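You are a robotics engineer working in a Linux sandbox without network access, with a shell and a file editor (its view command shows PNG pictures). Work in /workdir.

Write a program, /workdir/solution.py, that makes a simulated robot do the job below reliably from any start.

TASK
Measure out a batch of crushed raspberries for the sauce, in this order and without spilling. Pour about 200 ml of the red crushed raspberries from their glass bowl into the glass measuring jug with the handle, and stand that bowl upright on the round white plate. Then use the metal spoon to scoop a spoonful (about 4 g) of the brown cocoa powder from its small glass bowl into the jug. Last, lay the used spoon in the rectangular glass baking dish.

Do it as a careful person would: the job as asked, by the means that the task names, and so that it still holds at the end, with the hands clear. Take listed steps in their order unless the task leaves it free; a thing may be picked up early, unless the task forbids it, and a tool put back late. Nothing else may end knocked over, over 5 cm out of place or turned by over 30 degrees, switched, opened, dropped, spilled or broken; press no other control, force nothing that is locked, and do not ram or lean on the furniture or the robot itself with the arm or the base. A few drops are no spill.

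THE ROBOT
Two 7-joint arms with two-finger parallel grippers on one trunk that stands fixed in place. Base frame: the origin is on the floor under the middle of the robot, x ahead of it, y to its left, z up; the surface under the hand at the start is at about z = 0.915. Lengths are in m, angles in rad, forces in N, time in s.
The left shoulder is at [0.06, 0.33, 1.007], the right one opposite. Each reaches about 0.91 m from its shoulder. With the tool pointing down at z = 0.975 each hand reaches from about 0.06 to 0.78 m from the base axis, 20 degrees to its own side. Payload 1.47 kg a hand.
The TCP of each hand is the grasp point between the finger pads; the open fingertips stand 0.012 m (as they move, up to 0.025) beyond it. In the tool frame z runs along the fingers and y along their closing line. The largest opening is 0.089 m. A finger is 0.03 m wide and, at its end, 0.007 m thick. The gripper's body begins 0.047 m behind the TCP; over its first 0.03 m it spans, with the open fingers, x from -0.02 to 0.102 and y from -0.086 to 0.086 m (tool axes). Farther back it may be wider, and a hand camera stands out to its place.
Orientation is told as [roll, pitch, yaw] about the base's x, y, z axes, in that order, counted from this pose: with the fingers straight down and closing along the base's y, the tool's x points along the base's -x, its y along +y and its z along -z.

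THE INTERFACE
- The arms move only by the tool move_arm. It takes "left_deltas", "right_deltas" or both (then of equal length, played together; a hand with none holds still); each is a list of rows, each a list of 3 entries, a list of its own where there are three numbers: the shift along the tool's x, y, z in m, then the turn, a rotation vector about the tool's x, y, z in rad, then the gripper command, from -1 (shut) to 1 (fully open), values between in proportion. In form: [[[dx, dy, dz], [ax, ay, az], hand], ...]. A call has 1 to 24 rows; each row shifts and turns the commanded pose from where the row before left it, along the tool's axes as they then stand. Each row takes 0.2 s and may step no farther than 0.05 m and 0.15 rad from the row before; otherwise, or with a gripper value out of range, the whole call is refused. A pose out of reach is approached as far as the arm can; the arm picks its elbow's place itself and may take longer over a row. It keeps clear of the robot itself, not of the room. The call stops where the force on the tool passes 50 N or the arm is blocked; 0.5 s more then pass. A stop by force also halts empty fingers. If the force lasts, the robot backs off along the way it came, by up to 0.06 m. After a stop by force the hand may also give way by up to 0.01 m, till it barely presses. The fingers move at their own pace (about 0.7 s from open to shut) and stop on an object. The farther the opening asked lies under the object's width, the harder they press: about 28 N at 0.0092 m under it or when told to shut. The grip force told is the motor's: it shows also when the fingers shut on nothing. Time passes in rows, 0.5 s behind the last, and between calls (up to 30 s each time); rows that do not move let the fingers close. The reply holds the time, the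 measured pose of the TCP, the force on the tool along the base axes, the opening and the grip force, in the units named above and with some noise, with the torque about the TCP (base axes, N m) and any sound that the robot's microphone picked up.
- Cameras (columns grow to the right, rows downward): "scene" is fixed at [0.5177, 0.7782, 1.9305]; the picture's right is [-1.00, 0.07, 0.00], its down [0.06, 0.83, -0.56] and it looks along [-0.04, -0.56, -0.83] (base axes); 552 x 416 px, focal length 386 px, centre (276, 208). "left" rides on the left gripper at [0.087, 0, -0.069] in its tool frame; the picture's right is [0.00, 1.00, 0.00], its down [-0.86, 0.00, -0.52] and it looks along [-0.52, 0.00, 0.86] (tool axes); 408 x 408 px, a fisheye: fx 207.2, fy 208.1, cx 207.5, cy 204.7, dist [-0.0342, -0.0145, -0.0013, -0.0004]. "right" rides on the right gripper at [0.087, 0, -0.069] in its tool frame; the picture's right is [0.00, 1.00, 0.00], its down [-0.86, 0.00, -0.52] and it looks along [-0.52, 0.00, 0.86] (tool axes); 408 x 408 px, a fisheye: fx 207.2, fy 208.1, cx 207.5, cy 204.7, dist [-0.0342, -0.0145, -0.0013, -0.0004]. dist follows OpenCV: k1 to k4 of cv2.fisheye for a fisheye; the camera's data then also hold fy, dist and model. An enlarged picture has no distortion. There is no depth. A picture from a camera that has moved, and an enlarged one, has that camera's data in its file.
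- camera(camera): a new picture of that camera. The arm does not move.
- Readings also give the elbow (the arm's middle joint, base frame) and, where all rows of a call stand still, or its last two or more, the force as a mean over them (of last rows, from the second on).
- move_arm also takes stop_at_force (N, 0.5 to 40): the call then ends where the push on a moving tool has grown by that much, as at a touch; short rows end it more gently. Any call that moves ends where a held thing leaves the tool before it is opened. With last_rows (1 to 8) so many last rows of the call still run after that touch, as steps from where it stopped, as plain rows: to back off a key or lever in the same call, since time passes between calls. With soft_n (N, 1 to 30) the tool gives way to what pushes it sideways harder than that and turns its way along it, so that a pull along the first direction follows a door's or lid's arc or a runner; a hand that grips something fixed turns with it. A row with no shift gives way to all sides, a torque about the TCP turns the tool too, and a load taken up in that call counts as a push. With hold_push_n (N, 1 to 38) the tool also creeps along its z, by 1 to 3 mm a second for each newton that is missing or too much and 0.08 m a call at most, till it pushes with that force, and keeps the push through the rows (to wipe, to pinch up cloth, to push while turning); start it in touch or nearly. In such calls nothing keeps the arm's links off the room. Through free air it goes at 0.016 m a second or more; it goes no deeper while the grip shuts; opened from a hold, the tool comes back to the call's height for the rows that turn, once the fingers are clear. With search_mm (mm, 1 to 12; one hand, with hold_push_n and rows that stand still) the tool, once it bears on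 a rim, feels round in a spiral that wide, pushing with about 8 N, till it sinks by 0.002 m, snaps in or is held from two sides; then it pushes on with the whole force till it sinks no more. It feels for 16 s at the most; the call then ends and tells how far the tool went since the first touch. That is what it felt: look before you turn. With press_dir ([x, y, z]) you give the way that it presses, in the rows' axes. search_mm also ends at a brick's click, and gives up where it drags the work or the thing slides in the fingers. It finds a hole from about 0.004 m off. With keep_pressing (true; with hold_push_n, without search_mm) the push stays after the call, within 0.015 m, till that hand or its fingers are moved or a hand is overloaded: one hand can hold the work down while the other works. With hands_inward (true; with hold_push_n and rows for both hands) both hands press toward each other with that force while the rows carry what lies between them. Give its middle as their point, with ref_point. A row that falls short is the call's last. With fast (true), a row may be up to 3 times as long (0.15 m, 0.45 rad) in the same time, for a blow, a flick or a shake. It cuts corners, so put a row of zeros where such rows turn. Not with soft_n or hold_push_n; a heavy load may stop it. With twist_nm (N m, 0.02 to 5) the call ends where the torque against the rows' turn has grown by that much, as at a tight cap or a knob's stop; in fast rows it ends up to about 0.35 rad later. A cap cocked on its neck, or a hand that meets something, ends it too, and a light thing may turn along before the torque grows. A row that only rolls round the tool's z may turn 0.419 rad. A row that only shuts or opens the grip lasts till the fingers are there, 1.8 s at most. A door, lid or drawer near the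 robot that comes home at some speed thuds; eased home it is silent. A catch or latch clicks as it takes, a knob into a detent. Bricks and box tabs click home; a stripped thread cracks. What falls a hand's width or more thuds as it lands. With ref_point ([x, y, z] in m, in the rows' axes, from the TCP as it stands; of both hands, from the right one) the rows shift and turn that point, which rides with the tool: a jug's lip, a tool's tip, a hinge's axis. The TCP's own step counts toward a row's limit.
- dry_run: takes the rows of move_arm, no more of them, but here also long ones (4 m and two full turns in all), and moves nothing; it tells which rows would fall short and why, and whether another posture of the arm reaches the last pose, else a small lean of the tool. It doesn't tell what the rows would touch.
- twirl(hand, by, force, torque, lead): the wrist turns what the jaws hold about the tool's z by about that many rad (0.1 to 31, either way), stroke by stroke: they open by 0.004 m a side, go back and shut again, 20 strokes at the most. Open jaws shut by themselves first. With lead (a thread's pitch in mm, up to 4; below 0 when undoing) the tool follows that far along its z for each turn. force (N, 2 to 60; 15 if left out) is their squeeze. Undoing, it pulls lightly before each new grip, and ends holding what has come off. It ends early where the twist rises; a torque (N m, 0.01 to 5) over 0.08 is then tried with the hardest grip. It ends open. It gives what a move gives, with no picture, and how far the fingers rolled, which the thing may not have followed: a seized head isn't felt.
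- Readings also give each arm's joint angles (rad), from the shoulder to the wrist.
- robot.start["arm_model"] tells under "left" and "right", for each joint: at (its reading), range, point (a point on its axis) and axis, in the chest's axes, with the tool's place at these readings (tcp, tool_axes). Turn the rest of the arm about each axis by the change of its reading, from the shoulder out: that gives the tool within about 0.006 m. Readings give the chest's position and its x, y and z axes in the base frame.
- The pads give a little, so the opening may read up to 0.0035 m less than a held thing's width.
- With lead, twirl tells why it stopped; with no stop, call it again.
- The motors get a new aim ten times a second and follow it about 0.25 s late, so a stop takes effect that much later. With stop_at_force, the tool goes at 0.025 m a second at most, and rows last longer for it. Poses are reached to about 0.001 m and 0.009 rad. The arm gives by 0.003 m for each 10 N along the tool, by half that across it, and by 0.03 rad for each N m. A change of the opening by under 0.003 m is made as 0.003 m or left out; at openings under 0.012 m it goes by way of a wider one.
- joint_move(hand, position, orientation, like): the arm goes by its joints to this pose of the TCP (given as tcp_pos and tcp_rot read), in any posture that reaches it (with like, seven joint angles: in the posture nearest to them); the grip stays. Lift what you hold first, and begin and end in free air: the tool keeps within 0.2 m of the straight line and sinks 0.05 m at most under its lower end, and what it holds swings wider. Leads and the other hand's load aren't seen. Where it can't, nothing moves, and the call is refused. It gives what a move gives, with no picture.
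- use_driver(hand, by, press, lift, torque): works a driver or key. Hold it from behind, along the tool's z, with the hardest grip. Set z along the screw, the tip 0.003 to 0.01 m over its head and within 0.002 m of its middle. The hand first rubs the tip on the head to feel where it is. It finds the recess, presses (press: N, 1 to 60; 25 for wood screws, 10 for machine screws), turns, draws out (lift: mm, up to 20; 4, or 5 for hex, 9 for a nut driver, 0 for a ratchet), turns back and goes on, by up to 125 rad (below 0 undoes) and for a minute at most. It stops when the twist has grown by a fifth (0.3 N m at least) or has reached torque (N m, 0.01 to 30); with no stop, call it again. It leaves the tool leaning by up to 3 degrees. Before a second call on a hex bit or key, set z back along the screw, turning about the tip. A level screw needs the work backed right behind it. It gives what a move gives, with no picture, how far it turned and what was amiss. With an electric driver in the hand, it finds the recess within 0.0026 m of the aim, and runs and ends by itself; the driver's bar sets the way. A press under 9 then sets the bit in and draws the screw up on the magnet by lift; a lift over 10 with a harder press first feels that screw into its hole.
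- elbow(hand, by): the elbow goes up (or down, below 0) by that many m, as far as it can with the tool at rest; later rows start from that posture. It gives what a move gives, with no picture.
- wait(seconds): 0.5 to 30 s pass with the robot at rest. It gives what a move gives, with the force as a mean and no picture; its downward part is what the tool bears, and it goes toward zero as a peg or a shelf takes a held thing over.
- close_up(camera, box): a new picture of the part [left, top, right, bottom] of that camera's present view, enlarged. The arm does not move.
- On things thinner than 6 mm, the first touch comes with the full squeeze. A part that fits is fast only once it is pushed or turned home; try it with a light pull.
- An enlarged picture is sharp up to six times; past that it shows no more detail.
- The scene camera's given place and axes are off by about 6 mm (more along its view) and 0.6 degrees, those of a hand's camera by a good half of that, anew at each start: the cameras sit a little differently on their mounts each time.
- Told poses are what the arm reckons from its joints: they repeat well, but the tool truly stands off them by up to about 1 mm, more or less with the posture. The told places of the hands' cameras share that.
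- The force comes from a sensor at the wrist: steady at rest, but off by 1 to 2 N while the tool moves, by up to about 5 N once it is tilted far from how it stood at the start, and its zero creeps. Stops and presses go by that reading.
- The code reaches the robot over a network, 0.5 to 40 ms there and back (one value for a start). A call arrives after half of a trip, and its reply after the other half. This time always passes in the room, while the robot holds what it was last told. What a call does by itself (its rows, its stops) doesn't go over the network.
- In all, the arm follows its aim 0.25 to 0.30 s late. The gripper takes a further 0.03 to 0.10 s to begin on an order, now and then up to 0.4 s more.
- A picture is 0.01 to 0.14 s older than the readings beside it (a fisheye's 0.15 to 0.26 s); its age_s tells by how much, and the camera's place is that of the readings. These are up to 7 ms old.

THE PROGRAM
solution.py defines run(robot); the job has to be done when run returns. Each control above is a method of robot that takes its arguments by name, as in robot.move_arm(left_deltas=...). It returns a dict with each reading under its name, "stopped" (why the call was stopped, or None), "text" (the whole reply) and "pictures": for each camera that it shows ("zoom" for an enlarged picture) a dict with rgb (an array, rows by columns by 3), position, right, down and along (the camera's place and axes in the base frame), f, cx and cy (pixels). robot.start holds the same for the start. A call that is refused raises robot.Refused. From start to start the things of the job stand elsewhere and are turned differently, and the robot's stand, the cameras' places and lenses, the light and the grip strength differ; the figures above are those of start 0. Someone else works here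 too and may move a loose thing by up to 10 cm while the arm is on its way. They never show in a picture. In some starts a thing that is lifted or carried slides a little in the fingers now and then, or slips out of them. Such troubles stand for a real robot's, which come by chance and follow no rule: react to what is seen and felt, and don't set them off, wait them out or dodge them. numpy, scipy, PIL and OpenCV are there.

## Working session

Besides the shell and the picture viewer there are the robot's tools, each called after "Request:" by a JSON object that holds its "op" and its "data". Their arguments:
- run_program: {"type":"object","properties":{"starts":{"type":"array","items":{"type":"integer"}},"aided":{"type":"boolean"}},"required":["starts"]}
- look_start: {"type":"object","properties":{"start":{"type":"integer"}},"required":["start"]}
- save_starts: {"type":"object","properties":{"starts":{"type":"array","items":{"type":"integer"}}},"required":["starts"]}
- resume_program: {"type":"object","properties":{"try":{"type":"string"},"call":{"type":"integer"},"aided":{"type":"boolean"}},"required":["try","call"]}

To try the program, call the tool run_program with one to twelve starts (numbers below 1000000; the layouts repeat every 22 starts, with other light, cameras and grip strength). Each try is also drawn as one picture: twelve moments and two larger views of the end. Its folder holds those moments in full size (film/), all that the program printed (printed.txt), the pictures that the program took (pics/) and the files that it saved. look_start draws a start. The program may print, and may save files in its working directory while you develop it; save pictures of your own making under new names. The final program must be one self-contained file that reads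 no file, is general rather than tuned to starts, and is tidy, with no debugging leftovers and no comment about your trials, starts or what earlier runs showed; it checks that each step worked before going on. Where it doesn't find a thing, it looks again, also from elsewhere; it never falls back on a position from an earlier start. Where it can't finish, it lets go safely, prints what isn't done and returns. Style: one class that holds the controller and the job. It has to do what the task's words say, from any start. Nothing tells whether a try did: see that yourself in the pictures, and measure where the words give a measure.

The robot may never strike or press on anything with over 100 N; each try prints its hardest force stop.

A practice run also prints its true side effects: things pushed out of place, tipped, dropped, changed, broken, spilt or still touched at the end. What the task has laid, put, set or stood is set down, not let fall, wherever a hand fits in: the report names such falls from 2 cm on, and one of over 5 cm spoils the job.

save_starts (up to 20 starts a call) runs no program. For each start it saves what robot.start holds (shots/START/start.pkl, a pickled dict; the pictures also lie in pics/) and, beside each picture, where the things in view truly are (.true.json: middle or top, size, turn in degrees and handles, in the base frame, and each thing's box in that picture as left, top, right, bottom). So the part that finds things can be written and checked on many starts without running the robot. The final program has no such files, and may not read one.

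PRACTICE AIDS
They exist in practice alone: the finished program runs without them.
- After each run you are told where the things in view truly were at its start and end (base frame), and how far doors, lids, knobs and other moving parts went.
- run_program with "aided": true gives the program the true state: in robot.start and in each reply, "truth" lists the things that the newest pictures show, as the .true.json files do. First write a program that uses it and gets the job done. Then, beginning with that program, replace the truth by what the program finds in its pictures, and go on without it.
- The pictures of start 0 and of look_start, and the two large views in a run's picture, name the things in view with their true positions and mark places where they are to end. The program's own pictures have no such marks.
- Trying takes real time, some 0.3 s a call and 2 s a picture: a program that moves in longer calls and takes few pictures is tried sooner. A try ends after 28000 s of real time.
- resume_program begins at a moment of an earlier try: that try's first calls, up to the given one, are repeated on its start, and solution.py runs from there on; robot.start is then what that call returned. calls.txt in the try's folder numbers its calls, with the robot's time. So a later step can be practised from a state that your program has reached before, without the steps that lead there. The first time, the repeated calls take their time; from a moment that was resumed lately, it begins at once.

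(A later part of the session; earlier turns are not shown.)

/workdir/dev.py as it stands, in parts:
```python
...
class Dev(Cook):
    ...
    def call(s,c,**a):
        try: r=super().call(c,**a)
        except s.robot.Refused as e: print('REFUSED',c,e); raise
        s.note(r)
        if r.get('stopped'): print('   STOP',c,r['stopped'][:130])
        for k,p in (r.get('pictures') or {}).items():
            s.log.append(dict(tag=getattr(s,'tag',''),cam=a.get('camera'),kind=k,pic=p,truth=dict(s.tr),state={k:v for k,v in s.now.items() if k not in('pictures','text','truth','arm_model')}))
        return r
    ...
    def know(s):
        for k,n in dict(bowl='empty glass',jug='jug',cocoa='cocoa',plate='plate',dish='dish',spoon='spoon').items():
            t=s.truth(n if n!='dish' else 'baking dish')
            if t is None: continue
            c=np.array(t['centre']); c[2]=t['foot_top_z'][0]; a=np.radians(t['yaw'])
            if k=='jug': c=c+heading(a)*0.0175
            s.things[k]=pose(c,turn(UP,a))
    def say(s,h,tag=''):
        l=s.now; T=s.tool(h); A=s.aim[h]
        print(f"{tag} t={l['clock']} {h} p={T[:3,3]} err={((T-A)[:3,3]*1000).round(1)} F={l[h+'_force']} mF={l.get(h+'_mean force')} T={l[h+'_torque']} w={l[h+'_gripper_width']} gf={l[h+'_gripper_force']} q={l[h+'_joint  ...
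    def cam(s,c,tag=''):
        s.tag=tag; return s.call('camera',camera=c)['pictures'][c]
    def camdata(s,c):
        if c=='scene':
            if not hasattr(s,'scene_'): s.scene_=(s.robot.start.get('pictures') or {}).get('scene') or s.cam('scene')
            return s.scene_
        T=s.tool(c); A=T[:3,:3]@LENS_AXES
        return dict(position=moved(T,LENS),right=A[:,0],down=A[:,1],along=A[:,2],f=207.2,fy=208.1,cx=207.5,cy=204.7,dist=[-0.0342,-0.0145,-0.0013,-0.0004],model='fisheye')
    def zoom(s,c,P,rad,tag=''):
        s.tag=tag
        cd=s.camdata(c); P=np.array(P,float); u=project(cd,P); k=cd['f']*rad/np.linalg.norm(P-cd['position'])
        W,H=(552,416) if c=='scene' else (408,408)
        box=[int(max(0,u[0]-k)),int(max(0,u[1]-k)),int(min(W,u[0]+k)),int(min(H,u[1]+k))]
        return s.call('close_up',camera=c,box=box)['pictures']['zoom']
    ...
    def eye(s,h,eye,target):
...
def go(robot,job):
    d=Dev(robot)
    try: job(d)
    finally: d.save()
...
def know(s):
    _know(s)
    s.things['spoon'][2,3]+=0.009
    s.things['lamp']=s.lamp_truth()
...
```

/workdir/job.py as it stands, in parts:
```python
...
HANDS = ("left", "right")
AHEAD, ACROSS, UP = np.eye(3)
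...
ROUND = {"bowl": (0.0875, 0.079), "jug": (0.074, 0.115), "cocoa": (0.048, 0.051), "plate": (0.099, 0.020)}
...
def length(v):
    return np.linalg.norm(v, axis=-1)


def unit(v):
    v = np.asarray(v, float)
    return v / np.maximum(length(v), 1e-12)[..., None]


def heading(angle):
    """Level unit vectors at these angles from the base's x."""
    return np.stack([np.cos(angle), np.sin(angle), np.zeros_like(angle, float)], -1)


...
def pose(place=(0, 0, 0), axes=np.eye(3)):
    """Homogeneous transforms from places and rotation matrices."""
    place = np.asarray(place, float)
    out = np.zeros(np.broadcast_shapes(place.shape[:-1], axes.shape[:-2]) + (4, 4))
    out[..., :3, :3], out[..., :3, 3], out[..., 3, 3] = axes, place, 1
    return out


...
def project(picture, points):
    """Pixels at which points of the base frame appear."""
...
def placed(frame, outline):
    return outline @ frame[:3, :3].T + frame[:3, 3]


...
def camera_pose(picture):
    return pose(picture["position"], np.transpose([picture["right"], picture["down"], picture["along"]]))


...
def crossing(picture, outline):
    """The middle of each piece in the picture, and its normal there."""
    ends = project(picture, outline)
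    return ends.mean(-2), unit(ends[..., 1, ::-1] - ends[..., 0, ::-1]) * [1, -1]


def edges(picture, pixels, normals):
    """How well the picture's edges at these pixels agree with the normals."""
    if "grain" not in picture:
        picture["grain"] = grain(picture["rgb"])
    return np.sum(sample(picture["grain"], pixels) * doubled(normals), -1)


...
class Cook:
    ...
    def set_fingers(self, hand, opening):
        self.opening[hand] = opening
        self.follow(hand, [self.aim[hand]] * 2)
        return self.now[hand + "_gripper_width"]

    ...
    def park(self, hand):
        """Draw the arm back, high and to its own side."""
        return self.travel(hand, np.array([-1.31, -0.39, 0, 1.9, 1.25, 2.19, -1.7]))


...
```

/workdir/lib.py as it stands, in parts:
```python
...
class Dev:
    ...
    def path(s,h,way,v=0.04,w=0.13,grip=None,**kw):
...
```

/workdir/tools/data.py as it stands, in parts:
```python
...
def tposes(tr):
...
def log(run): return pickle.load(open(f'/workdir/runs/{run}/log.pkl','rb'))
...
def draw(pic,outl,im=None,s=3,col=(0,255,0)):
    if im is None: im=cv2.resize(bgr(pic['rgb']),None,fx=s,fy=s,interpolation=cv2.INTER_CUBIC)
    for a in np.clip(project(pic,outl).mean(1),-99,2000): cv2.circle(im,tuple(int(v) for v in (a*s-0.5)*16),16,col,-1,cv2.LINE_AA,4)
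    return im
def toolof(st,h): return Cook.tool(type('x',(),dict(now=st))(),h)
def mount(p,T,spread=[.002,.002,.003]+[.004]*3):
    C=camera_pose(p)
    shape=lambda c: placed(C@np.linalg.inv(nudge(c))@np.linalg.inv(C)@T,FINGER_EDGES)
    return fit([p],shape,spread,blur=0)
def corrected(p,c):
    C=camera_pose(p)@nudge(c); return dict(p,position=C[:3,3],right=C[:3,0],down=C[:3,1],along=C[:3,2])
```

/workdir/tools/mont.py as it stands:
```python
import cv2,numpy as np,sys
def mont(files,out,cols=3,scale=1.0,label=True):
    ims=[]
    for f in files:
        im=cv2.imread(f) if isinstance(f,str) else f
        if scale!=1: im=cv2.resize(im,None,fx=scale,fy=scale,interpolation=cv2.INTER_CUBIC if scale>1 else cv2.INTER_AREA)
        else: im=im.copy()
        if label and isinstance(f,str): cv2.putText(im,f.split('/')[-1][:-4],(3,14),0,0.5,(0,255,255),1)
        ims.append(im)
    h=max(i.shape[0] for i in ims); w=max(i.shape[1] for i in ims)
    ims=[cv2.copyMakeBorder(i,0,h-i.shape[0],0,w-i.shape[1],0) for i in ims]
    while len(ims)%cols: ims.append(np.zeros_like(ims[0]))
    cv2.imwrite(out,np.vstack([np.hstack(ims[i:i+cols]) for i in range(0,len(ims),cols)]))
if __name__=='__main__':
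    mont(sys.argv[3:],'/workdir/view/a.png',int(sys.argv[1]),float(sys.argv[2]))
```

View /workdir/view/a.png

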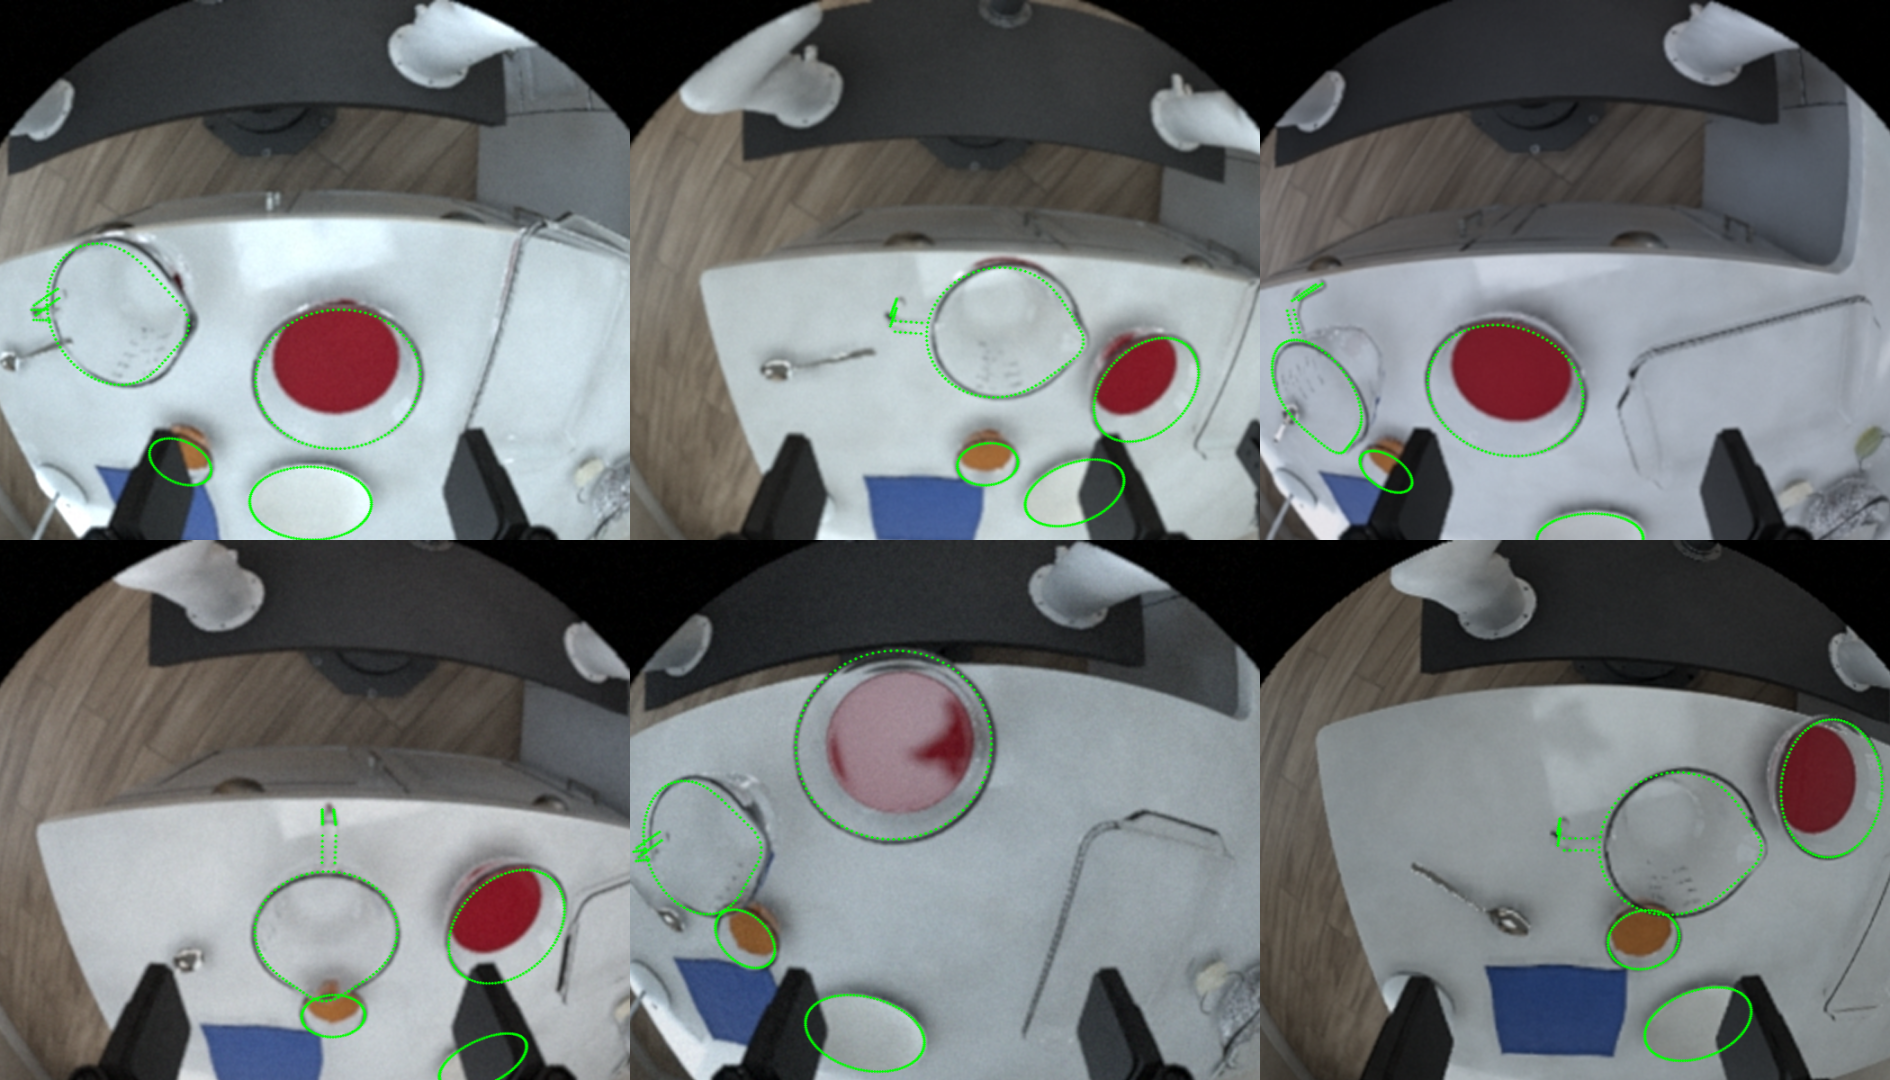

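```bash
cd /workdir && cat > solution.py <<'E'
import sys; sys.path.insert(0,'/workdir')
from dev import *
def run(robot): go(robot,job)
RAD=dict(bowl=.13,jug=.15,cocoa=.08,plate=.14,dish=.25,spoon=.13,lamp=.13)
def zooms(d,c,tag,names,far=9):
    cd=d.camdata(c)
    for k in names:
        P=d.things[k][:3,3]+UP*(ROUND[k][1]*0.7 if k in ROUND else 0.01)
        u=project(cd,P)
        if length(P-cd['position'])>far: continue
        if c!='scene' and (length(u-204)>165 or u[1]>320): continue
        if c=='scene' and not(5<u[0]<547 and 5<u[1]<411): continue
        try: d.zoom(c,P,RAD[k],tag+k)
        except d.robot.Refused: pass
def job(d):
    for c in ('scene','left','right'): d.cam(c,'start')
    d.know()
    for h in HANDS: print(d.park(h))
    for h in HANDS:
        d.cam(h,'open'); d.tag='fingers'; d.call('close_up',camera=h,box=[90,190,325,345]); d.set_fingers(h,0)
    for c in ('scene','left','right'): d.cam(c,'base')
    d.know()
    for c in ('scene','left','right'): zooms(d,c,'z_',RAD)
    for h,s in zip(HANDS,(1,-1)):
        if d.eye(h,np.array([0.3,0.35*s,1.42]),np.array([0.45,0.5*s,0.915])) is not None:
            d.cam(h,'side'); d.say(h,'side'); zooms(d,h,'s_',['dish'] if s>0 else ['spoon','lamp'])
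        for k in (('bowl','plate') if s>0 else ('jug','cocoa','spoon')):
            P=d.things[k][:3,3]; e=P+UP*0.3+heading(np.random.uniform(1.5,4.8))*np.random.uniform(0.03,0.2)
            if d.eye(h,e,P-UP*0.03) is not None:
                d.cam(h,'near'); zooms(d,h,'n_',['bowl','jug','cocoa','plate','spoon'],0.45)
        d.park(h)
E
```

```text
(no output)
```

Request:
{"op": "run_program", "data": {"starts": [121,122,123,124,125,126,127,128,129,130,142], "aided": true}}

```text
start 121: the program ran to its end; ended at 45 s after 81 calls; force stops 0; side effects: none; picture: runs/024_start121/film.png
truly, at the start (base frame, m): empty glass bowl middle [0.582, 0.059, 0.955], turned -106.0 degrees; glass measuring jug middle [0.53, -0.177, 0.972], turned 90.0 degrees; side plate middle [0.905, -0.021, 0.925], turned 143.0 degrees; spoon middle [0.591, -0.357, 0.924], turned 173.0 degrees; small bowl of cocoa middle [0.689, -0.204, 0.94], turned -73.0 degrees; glass baking dish middle [0.588, 0.409, 0.941], turned 97.0 degrees
truly, at the end (base frame, m): empty glass bowl middle [0.582, 0.059, 0.955], turned -106.0 degrees; glass measuring jug middle [0.53, -0.177, 0.972], turned 90.0 degrees; side plate middle [0.905, -0.021, 0.925], turned 143.0 degrees; spoon middle [0.591, -0.357, 0.924], turned 173.0 degrees; small bowl of cocoa middle [0.689, -0.204, 0.94], turned -73.0 degrees; glass baking dish middle [0.588, 0.409, 0.941], turned 97.0 degrees
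truly, parts that move: baking drawer slides from 0 (shut) to 390 (open) mm: 0 at the start, 0 to 0 on the way, 0 at the end; bowl drawer slides from 0 (shut) to 390 (open) mm: 0 at the start, 0 to 0 on the way, 0 at the end; work lamp button slides from 0 (shut) to 2 (open) mm: -0 at the start, -0 to -0 on the way, -0 at the end
True
True
side t=18.1 left p=[0.2947 0.3658 1.3101] err=[0. 0. 0.] F=[-0.5, -0.7, 0.5] mF=[-0.31, -0.1, 0.43] T=[0.01, 0.01, 0.06] w=0.0 gf=19.2 q=[0.377, -1.112, 0.072, 2.175, -0.654, 1.473, 0.63]
side t=34.8 right p=[ 0.294  -0.3658  1.31  ] err=[0. 0. 0.] F=[0.3, 0.4, 0.1] mF=[0.44, 0.67, 0.12] T=[0.06, 0.07, -0.02] w=0.0 gf=22.9 q=[0.374, -1.11, 0.07, 2.169, -0.646, 1.477, 0.623]

start 122: the program ran to its end; ended at 48 s after 76 calls; force stops 0; side effects: none; picture: runs/024_start122/film.png
truly, at the start (base frame, m): empty glass bowl middle [0.452, 0.086, 0.955], turned 137.0 degrees; glass measuring jug middle [0.417, -0.16, 0.972], turned 6.0 degrees; side plate middle [0.755, 0.05, 0.925], turned -109.0 degrees; spoon middle [0.552, -0.463, 0.924], turned 75.0 degrees; small bowl of cocoa middle [0.605, -0.216, 0.94], turned 95.0 degrees; glass baking dish middle [0.55, 0.402, 0.941], turned 0.0 degrees
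truly, at the end (base frame, m): empty glass bowl middle [0.452, 0.086, 0.955], turned 137.0 degrees; glass measuring jug middle [0.417, -0.16, 0.972], turned 6.0 degrees; side plate middle [0.755, 0.05, 0.925], turned -109.0 degrees; spoon middle [0.552, -0.463, 0.924], turned 75.0 degrees; small bowl of cocoa middle [0.605, -0.216, 0.94], turned 95.0 degrees; glass baking dish middle [0.55, 0.402, 0.941], turned 0.0 degrees
truly, parts that move: baking drawer slides from 0 (shut) to 390 (open) mm: 0 at the start, 0 to 0 on the way, 0 at the end; work lamp button slides from 0 (shut) to 2 (open) mm: -0 at the start, -0 to -0 on the way, -0 at the end
True
True
side t=17.9 left p=[0.294  0.3655 1.3095] err=[0. 0. 0.] F=[0.3, -0.9, 0.2] mF=[-2.22, -2.41, -1.28] T=[0.08, 0.06, 0.11] w=0.0 gf=22.9 q=[0.372, -1.112, 0.072, 2.173, -0.648, 1.477, 0.628]
side t=35.0 right p=[ 0.2943 -0.3657  1.3099] err=[0. 0. 0.] F=[0.2, -0.1, 0.8] mF=[-0.02, 0.0, -0.23] T=[0.02, 0.12, -0.03] w=0.0 gf=23.1 q=[0.375, -1.112, 0.07, 2.171, -0.648, 1.475, 0.623]

start 123: the program ran to its end; ended at 45 s after 82 calls; force stops 0; side effects: none; picture: runs/024_start123/film.png
truly, at the start (base frame, m): empty glass bowl middle [0.542, 0.082, 0.955], turned 162.0 degrees; glass measuring jug middle [0.487, -0.135, 0.972], turned -179.0 degrees; side plate middle [0.77, 0.09, 0.925], turned 90.0 degrees; spoon middle [0.519, -0.318, 0.924], turned -173.0 degrees; small bowl of cocoa middle [0.68, -0.161, 0.94], turned 30.0 degrees; glass baking dish middle [0.594, 0.373, 0.941], turned -165.0 degrees
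truly, at the end (base frame, m): empty glass bowl middle [0.542, 0.082, 0.955], turned 162.0 degrees; glass measuring jug middle [0.487, -0.135, 0.972], turned -179.0 degrees; side plate middle [0.77, 0.09, 0.925], turned 90.0 degrees; spoon middle [0.519, -0.318, 0.924], turned -173.0 degrees; small bowl of cocoa middle [0.68, -0.161, 0.94], turned 30.0 degrees; glass baking dish middle [0.594, 0.373, 0.941], turned -165.0 degrees
truly, parts that move: baking drawer slides from 0 (shut) to 390 (open) mm: 0 at the start, 0 to 0 on the way, 0 at the end; bowl drawer slides from 0 (shut) to 390 (open) mm: 0 at the start, 0 to 0 on the way, 0 at the end; work lamp button slides from 0 (shut) to 2 (open) mm: -0 at the start, -0 to -0 on the way, -0 at the end
True
True
side t=18.5 left p=[0.2945 0.3656 1.3095] err=[0. 0. 0.] F=[-0.5, 0.9, -0.7] mF=[-1.0, 1.05, -1.11] T=[-0.03, -0.14, -0.13] w=0.0 gf=20.0 q=[0.375, -1.115, 0.07, 2.176, -0.651, 1.47, 0.63]
side t=33.5 right p=[ 0.2944 -0.3653  1.3095] err=[0. 0. 0.] F=[-0.1, -0.7, 0.2] mF=[-2.5, -0.22, 1.08] T=[0.07, 0.0, 0.07] w=0.0 gf=22.5 q=[0.372, -1.11, 0.072, 2.171, -0.646, 1.477, 0.623]

start 124: the program ran to its end; ended at 47 s after 82 calls; force stops 0; side effects: none; picture: runs/024_start124/film.png
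truly, at the start (base frame, m): empty glass bowl middle [0.55, 0.1, 0.955], turned 90.0 degrees; glass measuring jug middle [0.53, -0.127, 0.972], turned 90.0 degrees; side plate middle [0.873, 0.065, 0.925], turned 106.0 degrees; spoon middle [0.466, -0.412, 0.924], turned 85.0 degrees; small bowl of cocoa middle [0.671, -0.116, 0.94], turned 87.0 degrees; glass baking dish middle [0.603, 0.37, 0.941], turned -7.0 degrees
truly, at the end (base frame, m): empty glass bowl middle [0.55, 0.1, 0.955], turned 90.0 degrees; glass measuring jug middle [0.53, -0.127, 0.972], turned 90.0 degrees; side plate middle [0.873, 0.065, 0.925], turned 106.0 degrees; spoon middle [0.466, -0.412, 0.924], turned 85.0 degrees; small bowl of cocoa middle [0.671, -0.116, 0.94], turned 87.0 degrees; glass baking dish middle [0.603, 0.37, 0.941], turned -7.0 degrees
truly, parts that move: baking drawer slides from 0 (shut) to 390 (open) mm: 0 at the start, 0 to 0 on the way, 0 at the end; bowl drawer slides from 0 (shut) to 390 (open) mm: 0 at the start, 0 to 0 on the way, 0 at the end
True
True
side t=17.2 left p=[0.2942 0.3656 1.3095] err=[0. 0. 0.] F=[-0.6, 0.0, 0.2] mF=[-0.54, 0.12, 0.15] T=[-0.06, -0.05, -0.09] w=0.0 gf=22.9 q=[0.374, -1.114, 0.072, 2.176, -0.649, 1.473, 0.625]
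side t=32.0 right p=[ 0.2941 -0.3656  1.3097] err=[0. 0. 0.] F=[-0.3, 0.3, -0.3] mF=[-0.26, -0.6, 0.1] T=[-0.05, -0.07, -0.03] w=0.0 gf=21.8 q=[0.374, -1.112, 0.07, 2.173, -0.648, 1.477, 0.625]

start 125: the program ran to its end; ended at 49 s after 78 calls; force stops 0; side effects: none; picture: runs/024_start125/film.png
truly, at the start (base frame, m): empty glass bowl middle [0.45, 0.15, 0.955], turned 90.0 degrees; glass measuring jug middle [0.43, -0.077, 0.972], turned 90.0 degrees; side plate middle [0.798, 0.103, 0.925], turned 3.0 degrees; spoon middle [0.48, -0.379, 0.924], turned 108.0 degrees; small bowl of cocoa middle [0.587, -0.072, 0.94], turned -148.0 degrees; glass baking dish middle [0.636, 0.408, 0.941], turned -4.0 degrees
truly, at the end (base frame, m): empty glass bowl middle [0.45, 0.15, 0.955], turned 90.0 degrees; glass measuring jug middle [0.43, -0.077, 0.972], turned 90.0 degrees; side plate middle [0.798, 0.103, 0.925], turned 3.0 degrees; spoon middle [0.48, -0.379, 0.924], turned 108.0 degrees; small bowl of cocoa middle [0.587, -0.072, 0.94], turned -148.0 degrees; glass baking dish middle [0.636, 0.408, 0.941], turned -4.0 degrees
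truly, parts that move: work lamp button slides from 0 (shut) to 2 (open) mm: -0 at the start, -0 to -0 on the way, -0 at the end
True
True
side t=18.6 left p=[0.2947 0.3655 1.3093] err=[0. 0. 0.] F=[-0.3, -0.3, -0.2] mF=[0.18, -0.14, -0.13] T=[0.01, -0.11, 0.03] w=0.0 gf=19.0 q=[0.374, -1.114, 0.072, 2.176, -0.651, 1.473, 0.632]
side t=37.6 right p=[ 0.2942 -0.3656  1.3095] err=[0. 0. 0.] F=[0.7, -0.1, 0.0] mF=[0.13, -0.88, 0.17] T=[0.01, 0.07, -0.05] w=0.0 gf=17.9 q=[0.37, -1.11, 0.073, 2.171, -0.648, 1.478, 0.625]

start 126: the program ran to its end; ended at 49 s after 75 calls; force stops 0; side effects: none; picture: runs/024_start126/film.png
truly, at the start (base frame, m): empty glass bowl middle [0.689, 0.143, 0.955], turned -171.0 degrees; glass measuring jug middle [0.48, -0.204, 0.972], turned 95.0 degrees; side plate middle [0.914, 0.146, 0.925], turned 1.0 degrees; spoon middle [0.544, -0.44, 0.924], turned -88.0 degrees; small bowl of cocoa middle [0.505, 0.016, 0.94], turned 153.0 degrees; glass baking dish middle [0.586, 0.447, 0.941], turned -4.0 degrees
truly, at the end (base frame, m): empty glass bowl middle [0.689, 0.143, 0.955], turned -171.0 degrees; glass measuring jug middle [0.48, -0.204, 0.972], turned 95.0 degrees; side plate middle [0.914, 0.146, 0.925], turned 1.0 degrees; spoon middle [0.544, -0.44, 0.924], turned -88.0 degrees; small bowl of cocoa middle [0.505, 0.016, 0.94], turned 153.0 degrees; glass baking dish middle [0.586, 0.447, 0.941], turned -4.0 degrees
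truly, parts that move: bowl drawer slides from 0 (shut) to 390 (open) mm: 0 at the start, 0 to 0 on the way, 0 at the end
True
True
side t=18.3 left p=[0.2945 0.3662 1.3099] err=[0. 0. 0.] F=[-0.2, 0.2, 0.2] mF=[0.09, 0.67, -0.01] T=[-0.03, 0.0, -0.03] w=0.0 gf=22.5 q=[0.375, -1.112, 0.068, 2.173, -0.649, 1.475, 0.62]
NO VIEW left [0.8894 0.1798 1.215 ]
side t=34.2 right p=[ 0.2948 -0.3657  1.31  ] err=[0. 0. 0.] F=[-0.2, -0.1, -0.1] mF=[-0.26, -0.09, -0.05] T=[-0.02, -0.02, 0.04] w=0.0 gf=19.6 q=[0.377, -1.115, 0.07, 2.176, -0.653, 1.47, 0.625]

start 127: the program ran to its end; ended at 44 s after 76 calls; force stops 0; side effects: none; picture: runs/024_start127/film.png
truly, at the start (base frame, m): empty glass bowl middle [0.554, 0.027, 0.955], turned 85.0 degrees; glass measuring jug middle [0.48, -0.227, 0.972], turned 90.0 degrees; side plate middle [0.858, -0.052, 0.925], turned 76.0 degrees; spoon middle [0.464, -0.396, 0.924], turned -161.0 degrees; small bowl of cocoa middle [0.65, -0.23, 0.94], turned -180.0 degrees; glass baking dish middle [0.643, 0.298, 0.941], turned -173.0 degrees
truly, at the end (base frame, m): empty glass bowl middle [0.554, 0.027, 0.955], turned 85.0 degrees; glass measuring jug middle [0.48, -0.227, 0.972], turned 90.0 degrees; side plate middle [0.858, -0.052, 0.925], turned 76.0 degrees; spoon middle [0.464, -0.396, 0.924], turned -161.0 degrees; small bowl of cocoa middle [0.65, -0.23, 0.94], turned -180.0 degrees; glass baking dish middle [0.643, 0.298, 0.941], turned -173.0 degrees
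truly, parts that move: baking drawer slides from 0 (shut) to 390 (open) mm: 0 at the start, 0 to 0 on the way, 0 at the end; work lamp button slides from 0 (shut) to 2 (open) mm: -0 at the start, -0 to -0 on the way, -0 at the end; bowl drawer slides from 0 (shut) to 390 (open) mm: 0 at the start, 0 to 0 on the way, 0 at the end
True
True
side t=17.9 left p=[0.2948 0.3651 1.3093] err=[0. 0. 0.] F=[-0.5, -0.4, -1.2] mF=[5.45, -1.65, -1.11] T=[0.1, -0.16, 0.01] w=0.0 gf=22.4 q=[0.372, -1.112, 0.07, 2.175, -0.646, 1.471, 0.625]
NO VIEW left [ 0.7922 -0.1224  1.215 ]
side t=29.7 right p=[ 0.2943 -0.3655  1.3092] err=[0. 0. 0.] F=[1.1, 0.3, 0.6] mF=[-0.65, -0.42, 0.21] T=[-0.01, 0.12, -0.07] w=0.0 gf=22.6 q=[0.37, -1.114, 0.073, 2.176, -0.651, 1.473, 0.627]

start 128: the program ran to its end; ended at 53 s after 80 calls; force stops 0; side effects: none; picture: runs/024_start128/film.png
truly, at the start (base frame, m): empty glass bowl middle [0.418, 0.084, 0.955], turned 106.0 degrees; glass measuring jug middle [0.437, -0.145, 0.972], turned 3.0 degrees; side plate middle [0.85, 0.092, 0.925], turned 18.0 degrees; spoon middle [0.517, -0.422, 0.924], turned -78.0 degrees; small bowl of cocoa middle [0.636, -0.165, 0.94], turned 84.0 degrees; glass baking dish middle [0.453, 0.462, 0.941], turned 106.0 degrees
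truly, at the end (base frame, m): empty glass bowl middle [0.418, 0.084, 0.955], turned 106.0 degrees; glass measuring jug middle [0.437, -0.145, 0.972], turned 3.0 degrees; side plate middle [0.85, 0.092, 0.925], turned 18.0 degrees; spoon middle [0.517, -0.422, 0.924], turned -78.0 degrees; small bowl of cocoa middle [0.636, -0.165, 0.94], turned 84.0 degrees; glass baking dish middle [0.453, 0.462, 0.941], turned 106.0 degrees
truly, parts that move: baking drawer slides from 0 (shut) to 390 (open) mm: 0 at the start, 0 to 0 on the way, 0 at the end; bowl drawer slides from 0 (shut) to 390 (open) mm: 0 at the start, 0 to 0 on the way, 0 at the end; work lamp button slides from 0 (shut) to 2 (open) mm: -0 at the start, -0 to -0 on the way, -0 at the end
True
True
side t=17.9 left p=[0.2942 0.366  1.3096] err=[0. 0. 0.] F=[-0.4, -0.1, 0.0] mF=[-0.38, -0.32, -0.08] T=[0.02, 0.0, -0.05] w=0.0 gf=19.3 q=[0.375, -1.114, 0.072, 2.176, -0.653, 1.473, 0.625]
side t=32.6 right p=[ 0.2942 -0.3657  1.3097] err=[0. 0. 0.] F=[-0.4, -0.2, 0.0] mF=[-0.03, -0.29, 0.16] T=[0.01, -0.07, 0.02] w=0.0 gf=18.8 q=[0.377, -1.114, 0.072, 2.175, -0.653, 1.475, 0.621]

start 129: the program ran to its end; ended at 51 s after 79 calls; force stops 0; side effects: none; picture: runs/024_start129/film.png
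truly, at the start (base frame, m): empty glass bowl middle [0.61, 0.074, 0.955], turned 7.0 degrees; glass measuring jug middle [0.497, -0.134, 0.972], turned -9.0 degrees; side plate middle [0.897, 0.005, 0.925], turned 165.0 degrees; spoon middle [0.597, -0.384, 0.924], turned 22.0 degrees; small bowl of cocoa middle [0.7, -0.13, 0.94], turned 180.0 degrees; glass baking dish middle [0.618, 0.348, 0.941], turned -8.0 degrees
truly, at the end (base frame, m): empty glass bowl middle [0.61, 0.074, 0.955], turned 7.0 degrees; glass measuring jug middle [0.497, -0.134, 0.972], turned -9.0 degrees; side plate middle [0.897, 0.005, 0.925], turned 165.0 degrees; spoon middle [0.597, -0.384, 0.924], turned 22.0 degrees; small bowl of cocoa middle [0.7, -0.13, 0.94], turned 180.0 degrees; glass baking dish middle [0.618, 0.348, 0.941], turned -8.0 degrees
truly, parts that move: bowl drawer slides from 0 (shut) to 390 (open) mm: 0 at the start, 0 to 0 on the way, 0 at the end; baking drawer slides from 0 (shut) to 390 (open) mm: 0 at the start, 0 to 0 on the way, 0 at the end; work lamp button slides from 0 (shut) to 2 (open) mm: -0 at the start, -0 to -0 on the way, -0 at the end
True
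True
side t=18.2 left p=[0.2944 0.3653 1.3099] err=[0. 0. 0.] F=[0.4, 0.0, -0.2] mF=[0.18, 0.29, 0.08] T=[0.0, 0.04, 0.05] w=0.0 gf=12.4 q=[0.375, -1.114, 0.072, 2.176, -0.651, 1.473, 0.628]
NO VIEW left [ 0.8576 -0.0039  1.215 ]
side t=34.2 right p=[ 0.2944 -0.3657  1.3095] err=[0. 0. 0.] F=[-0.3, 0.2, 0.0] mF=[-0.15, -0.23, -0.27] T=[-0.05, -0.01, -0.02] w=0.0 gf=15.4 q=[0.374, -1.115, 0.068, 2.175, -0.646, 1.471, 0.621]

start 130: the program ran to its end; ended at 46 s after 83 calls; force stops 0; side effects: none; picture: runs/024_start130/film.png
truly, at the start (base frame, m): empty glass bowl middle [0.55, 0.05, 0.955], turned 90.0 degrees; glass measuring jug middle [0.459, -0.178, 0.972], turned 87.0 degrees; side plate middle [0.774, -0.011, 0.925], turned 174.0 degrees; spoon middle [0.644, -0.384, 0.924], turned -89.0 degrees; small bowl of cocoa middle [0.692, -0.194, 0.94], turned -2.0 degrees; glass baking dish middle [0.633, 0.328, 0.941], turned -172.0 degrees
truly, at the end (base frame, m): empty glass bowl middle [0.55, 0.05, 0.955], turned 90.0 degrees; glass measuring jug middle [0.459, -0.178, 0.972], turned 87.0 degrees; side plate middle [0.774, -0.011, 0.925], turned 174.0 degrees; spoon middle [0.644, -0.384, 0.924], turned -89.0 degrees; small bowl of cocoa middle [0.692, -0.194, 0.94], turned -2.0 degrees; glass baking dish middle [0.633, 0.328, 0.941], turned -172.0 degrees
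truly, parts that move: baking drawer slides from 0 (shut) to 390 (open) mm: 0 at the start, 0 to 0 on the way, 0 at the end; bowl drawer slides from 0 (shut) to 390 (open) mm: 0 at the start, 0 to 0 on the way, 0 at the end
True
True
side t=18.1 left p=[0.2943 0.3659 1.3098] err=[0. 0. 0.] F=[-0.2, 0.2, -0.1] mF=[-0.08, 0.04, -0.26] T=[-0.02, -0.04, -0.03] w=0.0 gf=23.2 q=[0.379, -1.112, 0.07, 2.171, -0.653, 1.478, 0.625]
side t=34.5 right p=[ 0.2948 -0.3658  1.3099] err=[0. 0. 0.] F=[0.4, 0.1, -0.1] mF=[-0.06, 0.59, 0.65] T=[-0.04, -0.03, -0.1] w=0.0 gf=19.6 q=[0.374, -1.11, 0.07, 2.173, -0.649, 1.475, 0.625]

start 142: the program ran to its end; ended at 47 s after 75 calls; force stops 0; side effects: none; picture: runs/024_start142/film.png
truly, at the start (base frame, m): empty glass bowl middle [0.495, -0.354, 0.955], turned 45.0 degrees; glass measuring jug middle [0.32, -0.5, 0.972], turned 45.0 degrees; side plate middle [0.643, -0.516, 0.925], turned 45.0 degrees; spoon middle [0.13, -0.618, 0.924], turned -162.0 degrees; small bowl of cocoa middle [0.451, -0.583, 0.94], turned -45.0 degrees; glass baking dish middle [0.707, -0.212, 0.941], turned 135.0 degrees
truly, at the end (base frame, m): empty glass bowl middle [0.495, -0.354, 0.955], turned 45.0 degrees; glass measuring jug middle [0.32, -0.5, 0.972], turned 45.0 degrees; side plate middle [0.643, -0.516, 0.925], turned 45.0 degrees; spoon middle [0.13, -0.618, 0.924], turned -162.0 degrees; small bowl of cocoa middle [0.451, -0.583, 0.94], turned -45.0 degrees; glass baking dish middle [0.707, -0.212, 0.941], turned 135.0 degrees; colander middle [0.622, 0.481, 0.992], turned 45.0 degrees
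truly, parts that move: bowl drawer slides from 0 (shut) to 390 (open) mm: 0 at the start, 0 to 0 on the way, 0 at the end
True
True
side t=18.5 left p=[0.294  0.3657 1.3099] err=[0. 0. 0.] F=[-0.2, -0.1, 0.0] mF=[-0.02, 0.09, -0.01] T=[0.03, -0.02, 0.0] w=0.0 gf=22.7 q=[0.374, -1.115, 0.072, 2.175, -0.651, 1.473, 0.623]
NO VIEW left [ 0.5904 -0.4566  1.215 ]
side t=34.9 right p=[ 0.2944 -0.366   1.3099] err=[0. 0. 0.] F=[0.3, 0.7, -0.4] mF=[-0.45, 0.64, -0.64] T=[-0.08, -0.02, -0.09] w=0.0 gf=22.7 q=[0.377, -1.112, 0.07, 2.173, -0.651, 1.475, 0.625]
```

```bash
cd /workdir && cat > tools/t15.py <<'E'
from data import *
obs=[]; fing={}
for n in list(range(121,131))+[142]:
    L=log(f'024_start{n}')
    for e in L:
        p=e['pic']; tag=e['tag']; c=e['cam']
        if tag in('fingers','open','start') and c!='scene': fing[n,c,tag]=(p,toolof(e['state'],c))
        if '_' not in tag: continue
        k=tag[2:]
        if k=='lamp': continue
        T=tposes(e['truth'])[k]; p=dict(p)
        d,s=fit([p],lambda d:placed(pose(d)@T,OUTLINES[k]),[.012 if c=='scene' else .005]*3)
        if s[0]<0.45: print('low',n,tag,c,s); continue
        O=placed(pose(d)@T,OUTLINES[k]); m,nr=crossing(p,O); sc=p['f']/length(O.mean((0,1))-p['position'])
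        off=np.linspace(-.006,.006,61)*sc
        tb=ndimage.gaussian_filter1d(edges(p,m[:,None]+off[:,None]*nr[:,None],nr[:,None]),6)
        j=tb[:,15:46].argmax(1)+15; w=tb[np.arange(len(j)),j]; ok=(w>0.35)&(j>15)&(j<45)
        obs.append(dict(n=n,c=c,k=k,tag=tag,T=T,cam={a:b for a,b in p.items() if a not in('rgb','grain')},idx=np.flatnonzero(ok),pix=(m+off[j][:,None]*nr)[ok],nr=nr[ok],w=w[ok],sc=sc,s=s[0]))
pickle.dump((obs,fing),open('/tmp/obs.pkl','wb'))
import collections
for k in OUTLINES:
    v=[o['s'] for o in obs if o['k']==k]
    if v: print(k,len(v),np.quantile(v,[0,.1,.5,.9]))
E
cd tools && time python t15.py
```

```text
low 122 z_dish left [0.2543]
low 125 z_spoon right [0.3281]
low 128 z_dish left [0.2096]
low 129 z_dish left [0.4278]
bowl 58 [0.7638 1.0881 1.3227 1.6173]
cocoa 66 [0.8979 1.0936 1.3266 1.5401]
plate 51 [0.826  1.0097 1.2053 1.3123]
jug 64 [0.6679 0.9336 1.1879 1.4148]
dish 40 [0.4767 0.5626 0.8822 1.0847]
spoon 62 [0.5378 0.7638 1.0525 1.1687]
real	0m15.417s
user	0m15.131s
sys	0m0.345s
```

```bash
cd /workdir && cat > tools/t16.py <<'E'
from data import *
from scipy.sparse import lil_matrix
obs,fing=pickle.load(open('/tmp/obs.pkl','rb'))
cams=sorted({(o['n'],o['c']) for o in obs}); ci={c:i for i,c in enumerate(cams)}
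SP=dict(bowl=2,cocoa=2,plate=2,jug=3,dish=3,spoon=14); so={}; a=6*len(cams)
for k,v in SP.items(): so[k]=a; a+=v
KX=np.array([-94,-60,-20,25,45,70,95])/1000
def shape(k,s):
    O=OUTLINES[k].copy()
    if k in('bowl','cocoa','plate','jug'):
        O[...,:2]+=unit(O[...,:2])*s[0]; O[...,2]+=s[1]
        if k=='jug': O[...,0]+=s[2]
    if k=='dish': O[...,0]*=1+s[0]/0.19; O[...,1]*=1+s[1]/0.12; O[...,2]+=s[2]
    if k=='spoon':
        x=O[...,0].copy(); O[...,2]+=np.interp(x,KX,s[:7]); O[...,1]*=1+np.interp(x,[-.09,-.02,.025,.045,.08],s[7:12]/[.006,.004,.003,.018,.018]); O[...,0]+=np.interp(x,[-.09,.09],s[12:])
    return O
def res(x,parts=False):
    x=x/1000; out=[]
    for o in obs:
        p=corrected(o['cam'],x[6*ci[o['n'],o['c']]:][:6]); k=o['k']
        m=project(p,placed(o['T'],shape(k,x[so[k]:so[k]+SP[k]])[o['idx']].mean(1)))
        out.append(np.sum((m-o['pix'])*o['nr'],1)/o['sc']*1000*(0.5 if o['c']=='scene' else 1))
    if parts: return out
    sig=np.concatenate([[6,6,9,10,10,10] if c=='scene' else [3,3,4,6,6,6] for _,c in cams]+[[5]*(a-6*len(cams))])
    return np.concatenate(out+[3*x*1000/sig])
N=sum(len(o['idx']) for o in obs); S=lil_matrix((N+a,a),dtype=int); r=0
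for o in obs:
    m=len(o['idx']); i=6*ci[o['n'],o['c']]; S[r:r+m,i:i+6]=1; S[r:r+m,so[o['k']]:so[o['k']]+SP[o['k']]]=1; r+=m
for i in range(a): S[N+i,i]=1
x=least_squares(res,np.zeros(a),jac_sparsity=S,loss='soft_l1',x_scale=1,diff_step=None,max_nfev=25).x
for k in SP: print(k,x[so[k]:so[k]+SP[k]].round(1),'rms',np.sqrt(np.mean(np.concatenate([r for o,r in zip(obs,res(x,True)) if o['k']==k and o['c']!='scene'])**2)).round(2))
M={c:x[6*i:6*i+6] for c,i in ci.items()}
pickle.dump(M,open('/tmp/mounts.pkl','wb'))
print('scene',np.std([v for c,v in M.items() if c[1]=='scene'],0)); H=[c for c in M if c[1]!='scene']
print('hand',np.mean([M[c] for c in H],0),np.std([M[c] for c in H],0))
for tag in('fingers','open','start'):
    D=np.array([mount(dict(fing[c+(tag,)][0]),fing[c+(tag,)][1])[0]*1000-M[c] for c in H]); print(tag,D.mean(0),D.std(0))
    print('  lens',np.std([ (np.linalg.inv(fing[c+(tag,)][1])@camera_pose(fing[c+(tag,)][0]))[:3,3] for c in H],0))
E
cd tools && time python t16.py
```

```text
bowl [1.6 2.4] rms 1.92
cocoa [1.8 1.5] rms 1.82
plate [0.8 1. ] rms 1.04
jug [1.7 0.3 8.1] rms 1.95
dish [1.2 1.3 1.4] rms 3.1
spoon [ 1.  -1.4  0.3  0.6  2.  -0.4  2.   0.1 -0.9 -1.  -0.2  0.8 -0.2  0.9] rms 2.14
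scene [6.1149 3.5184 5.8049 7.4038 4.667  5.1828]
hand [-0.9164 -0.0196  0.717   0.9454  1.0835  0.3028] [1.6261 2.8617 3.2689 5.0511 4.5551 5.5595]
fingers [ 0.1068 -1.0562  1.3322 -0.2432 -1.2581  0.1767] [1.3612 1.6742 1.5854 4.9458 3.952  4.1856]
  lens [0.0003 0.0007 0.0007]
open [ 0.226  -0.9178  1.5386 -0.3172 -1.1788  0.1888] [1.3655 1.6785 1.6074 5.0094 4.0915 4.8915]
  lens [0.0003 0.0007 0.0007]
start [-0.0534 -1.1799  1.6137  0.1013 -1.5519 -0.5724] [1.2751 1.8861 1.7262 5.1281 4.1906 4.7328]
  lens [0.0007 0.0007 0.0002]
real	0m16.909s
user	0m19.886s
sys	0m0.076s
```

```bash
cd /workdir && cat > tools/t17.py <<'E'
from data import *
M=pickle.load(open('/tmp/mounts.pkl','rb')); ims=[]
for n in (121,124,127):
    for e in log(f'024_start{n}'):
        if e['tag'] in('n_bowl','n_jug','n_cocoa','n_spoon'):
            k=e['tag'][2:]; p=corrected(e['pic'],M[n,e['cam']]/1000); T=tposes(e['truth'])[k]
            if k=='jug': T=T@pose([0.008,0,0])
            ims.append(draw(p,placed(T,OUTLINES[k]),s=1))
print(len(ims)); mont(ims[:15],'/workdir/view/a.png',5,0.95)
E
cd tools && python t17.py
```

```text
33
```

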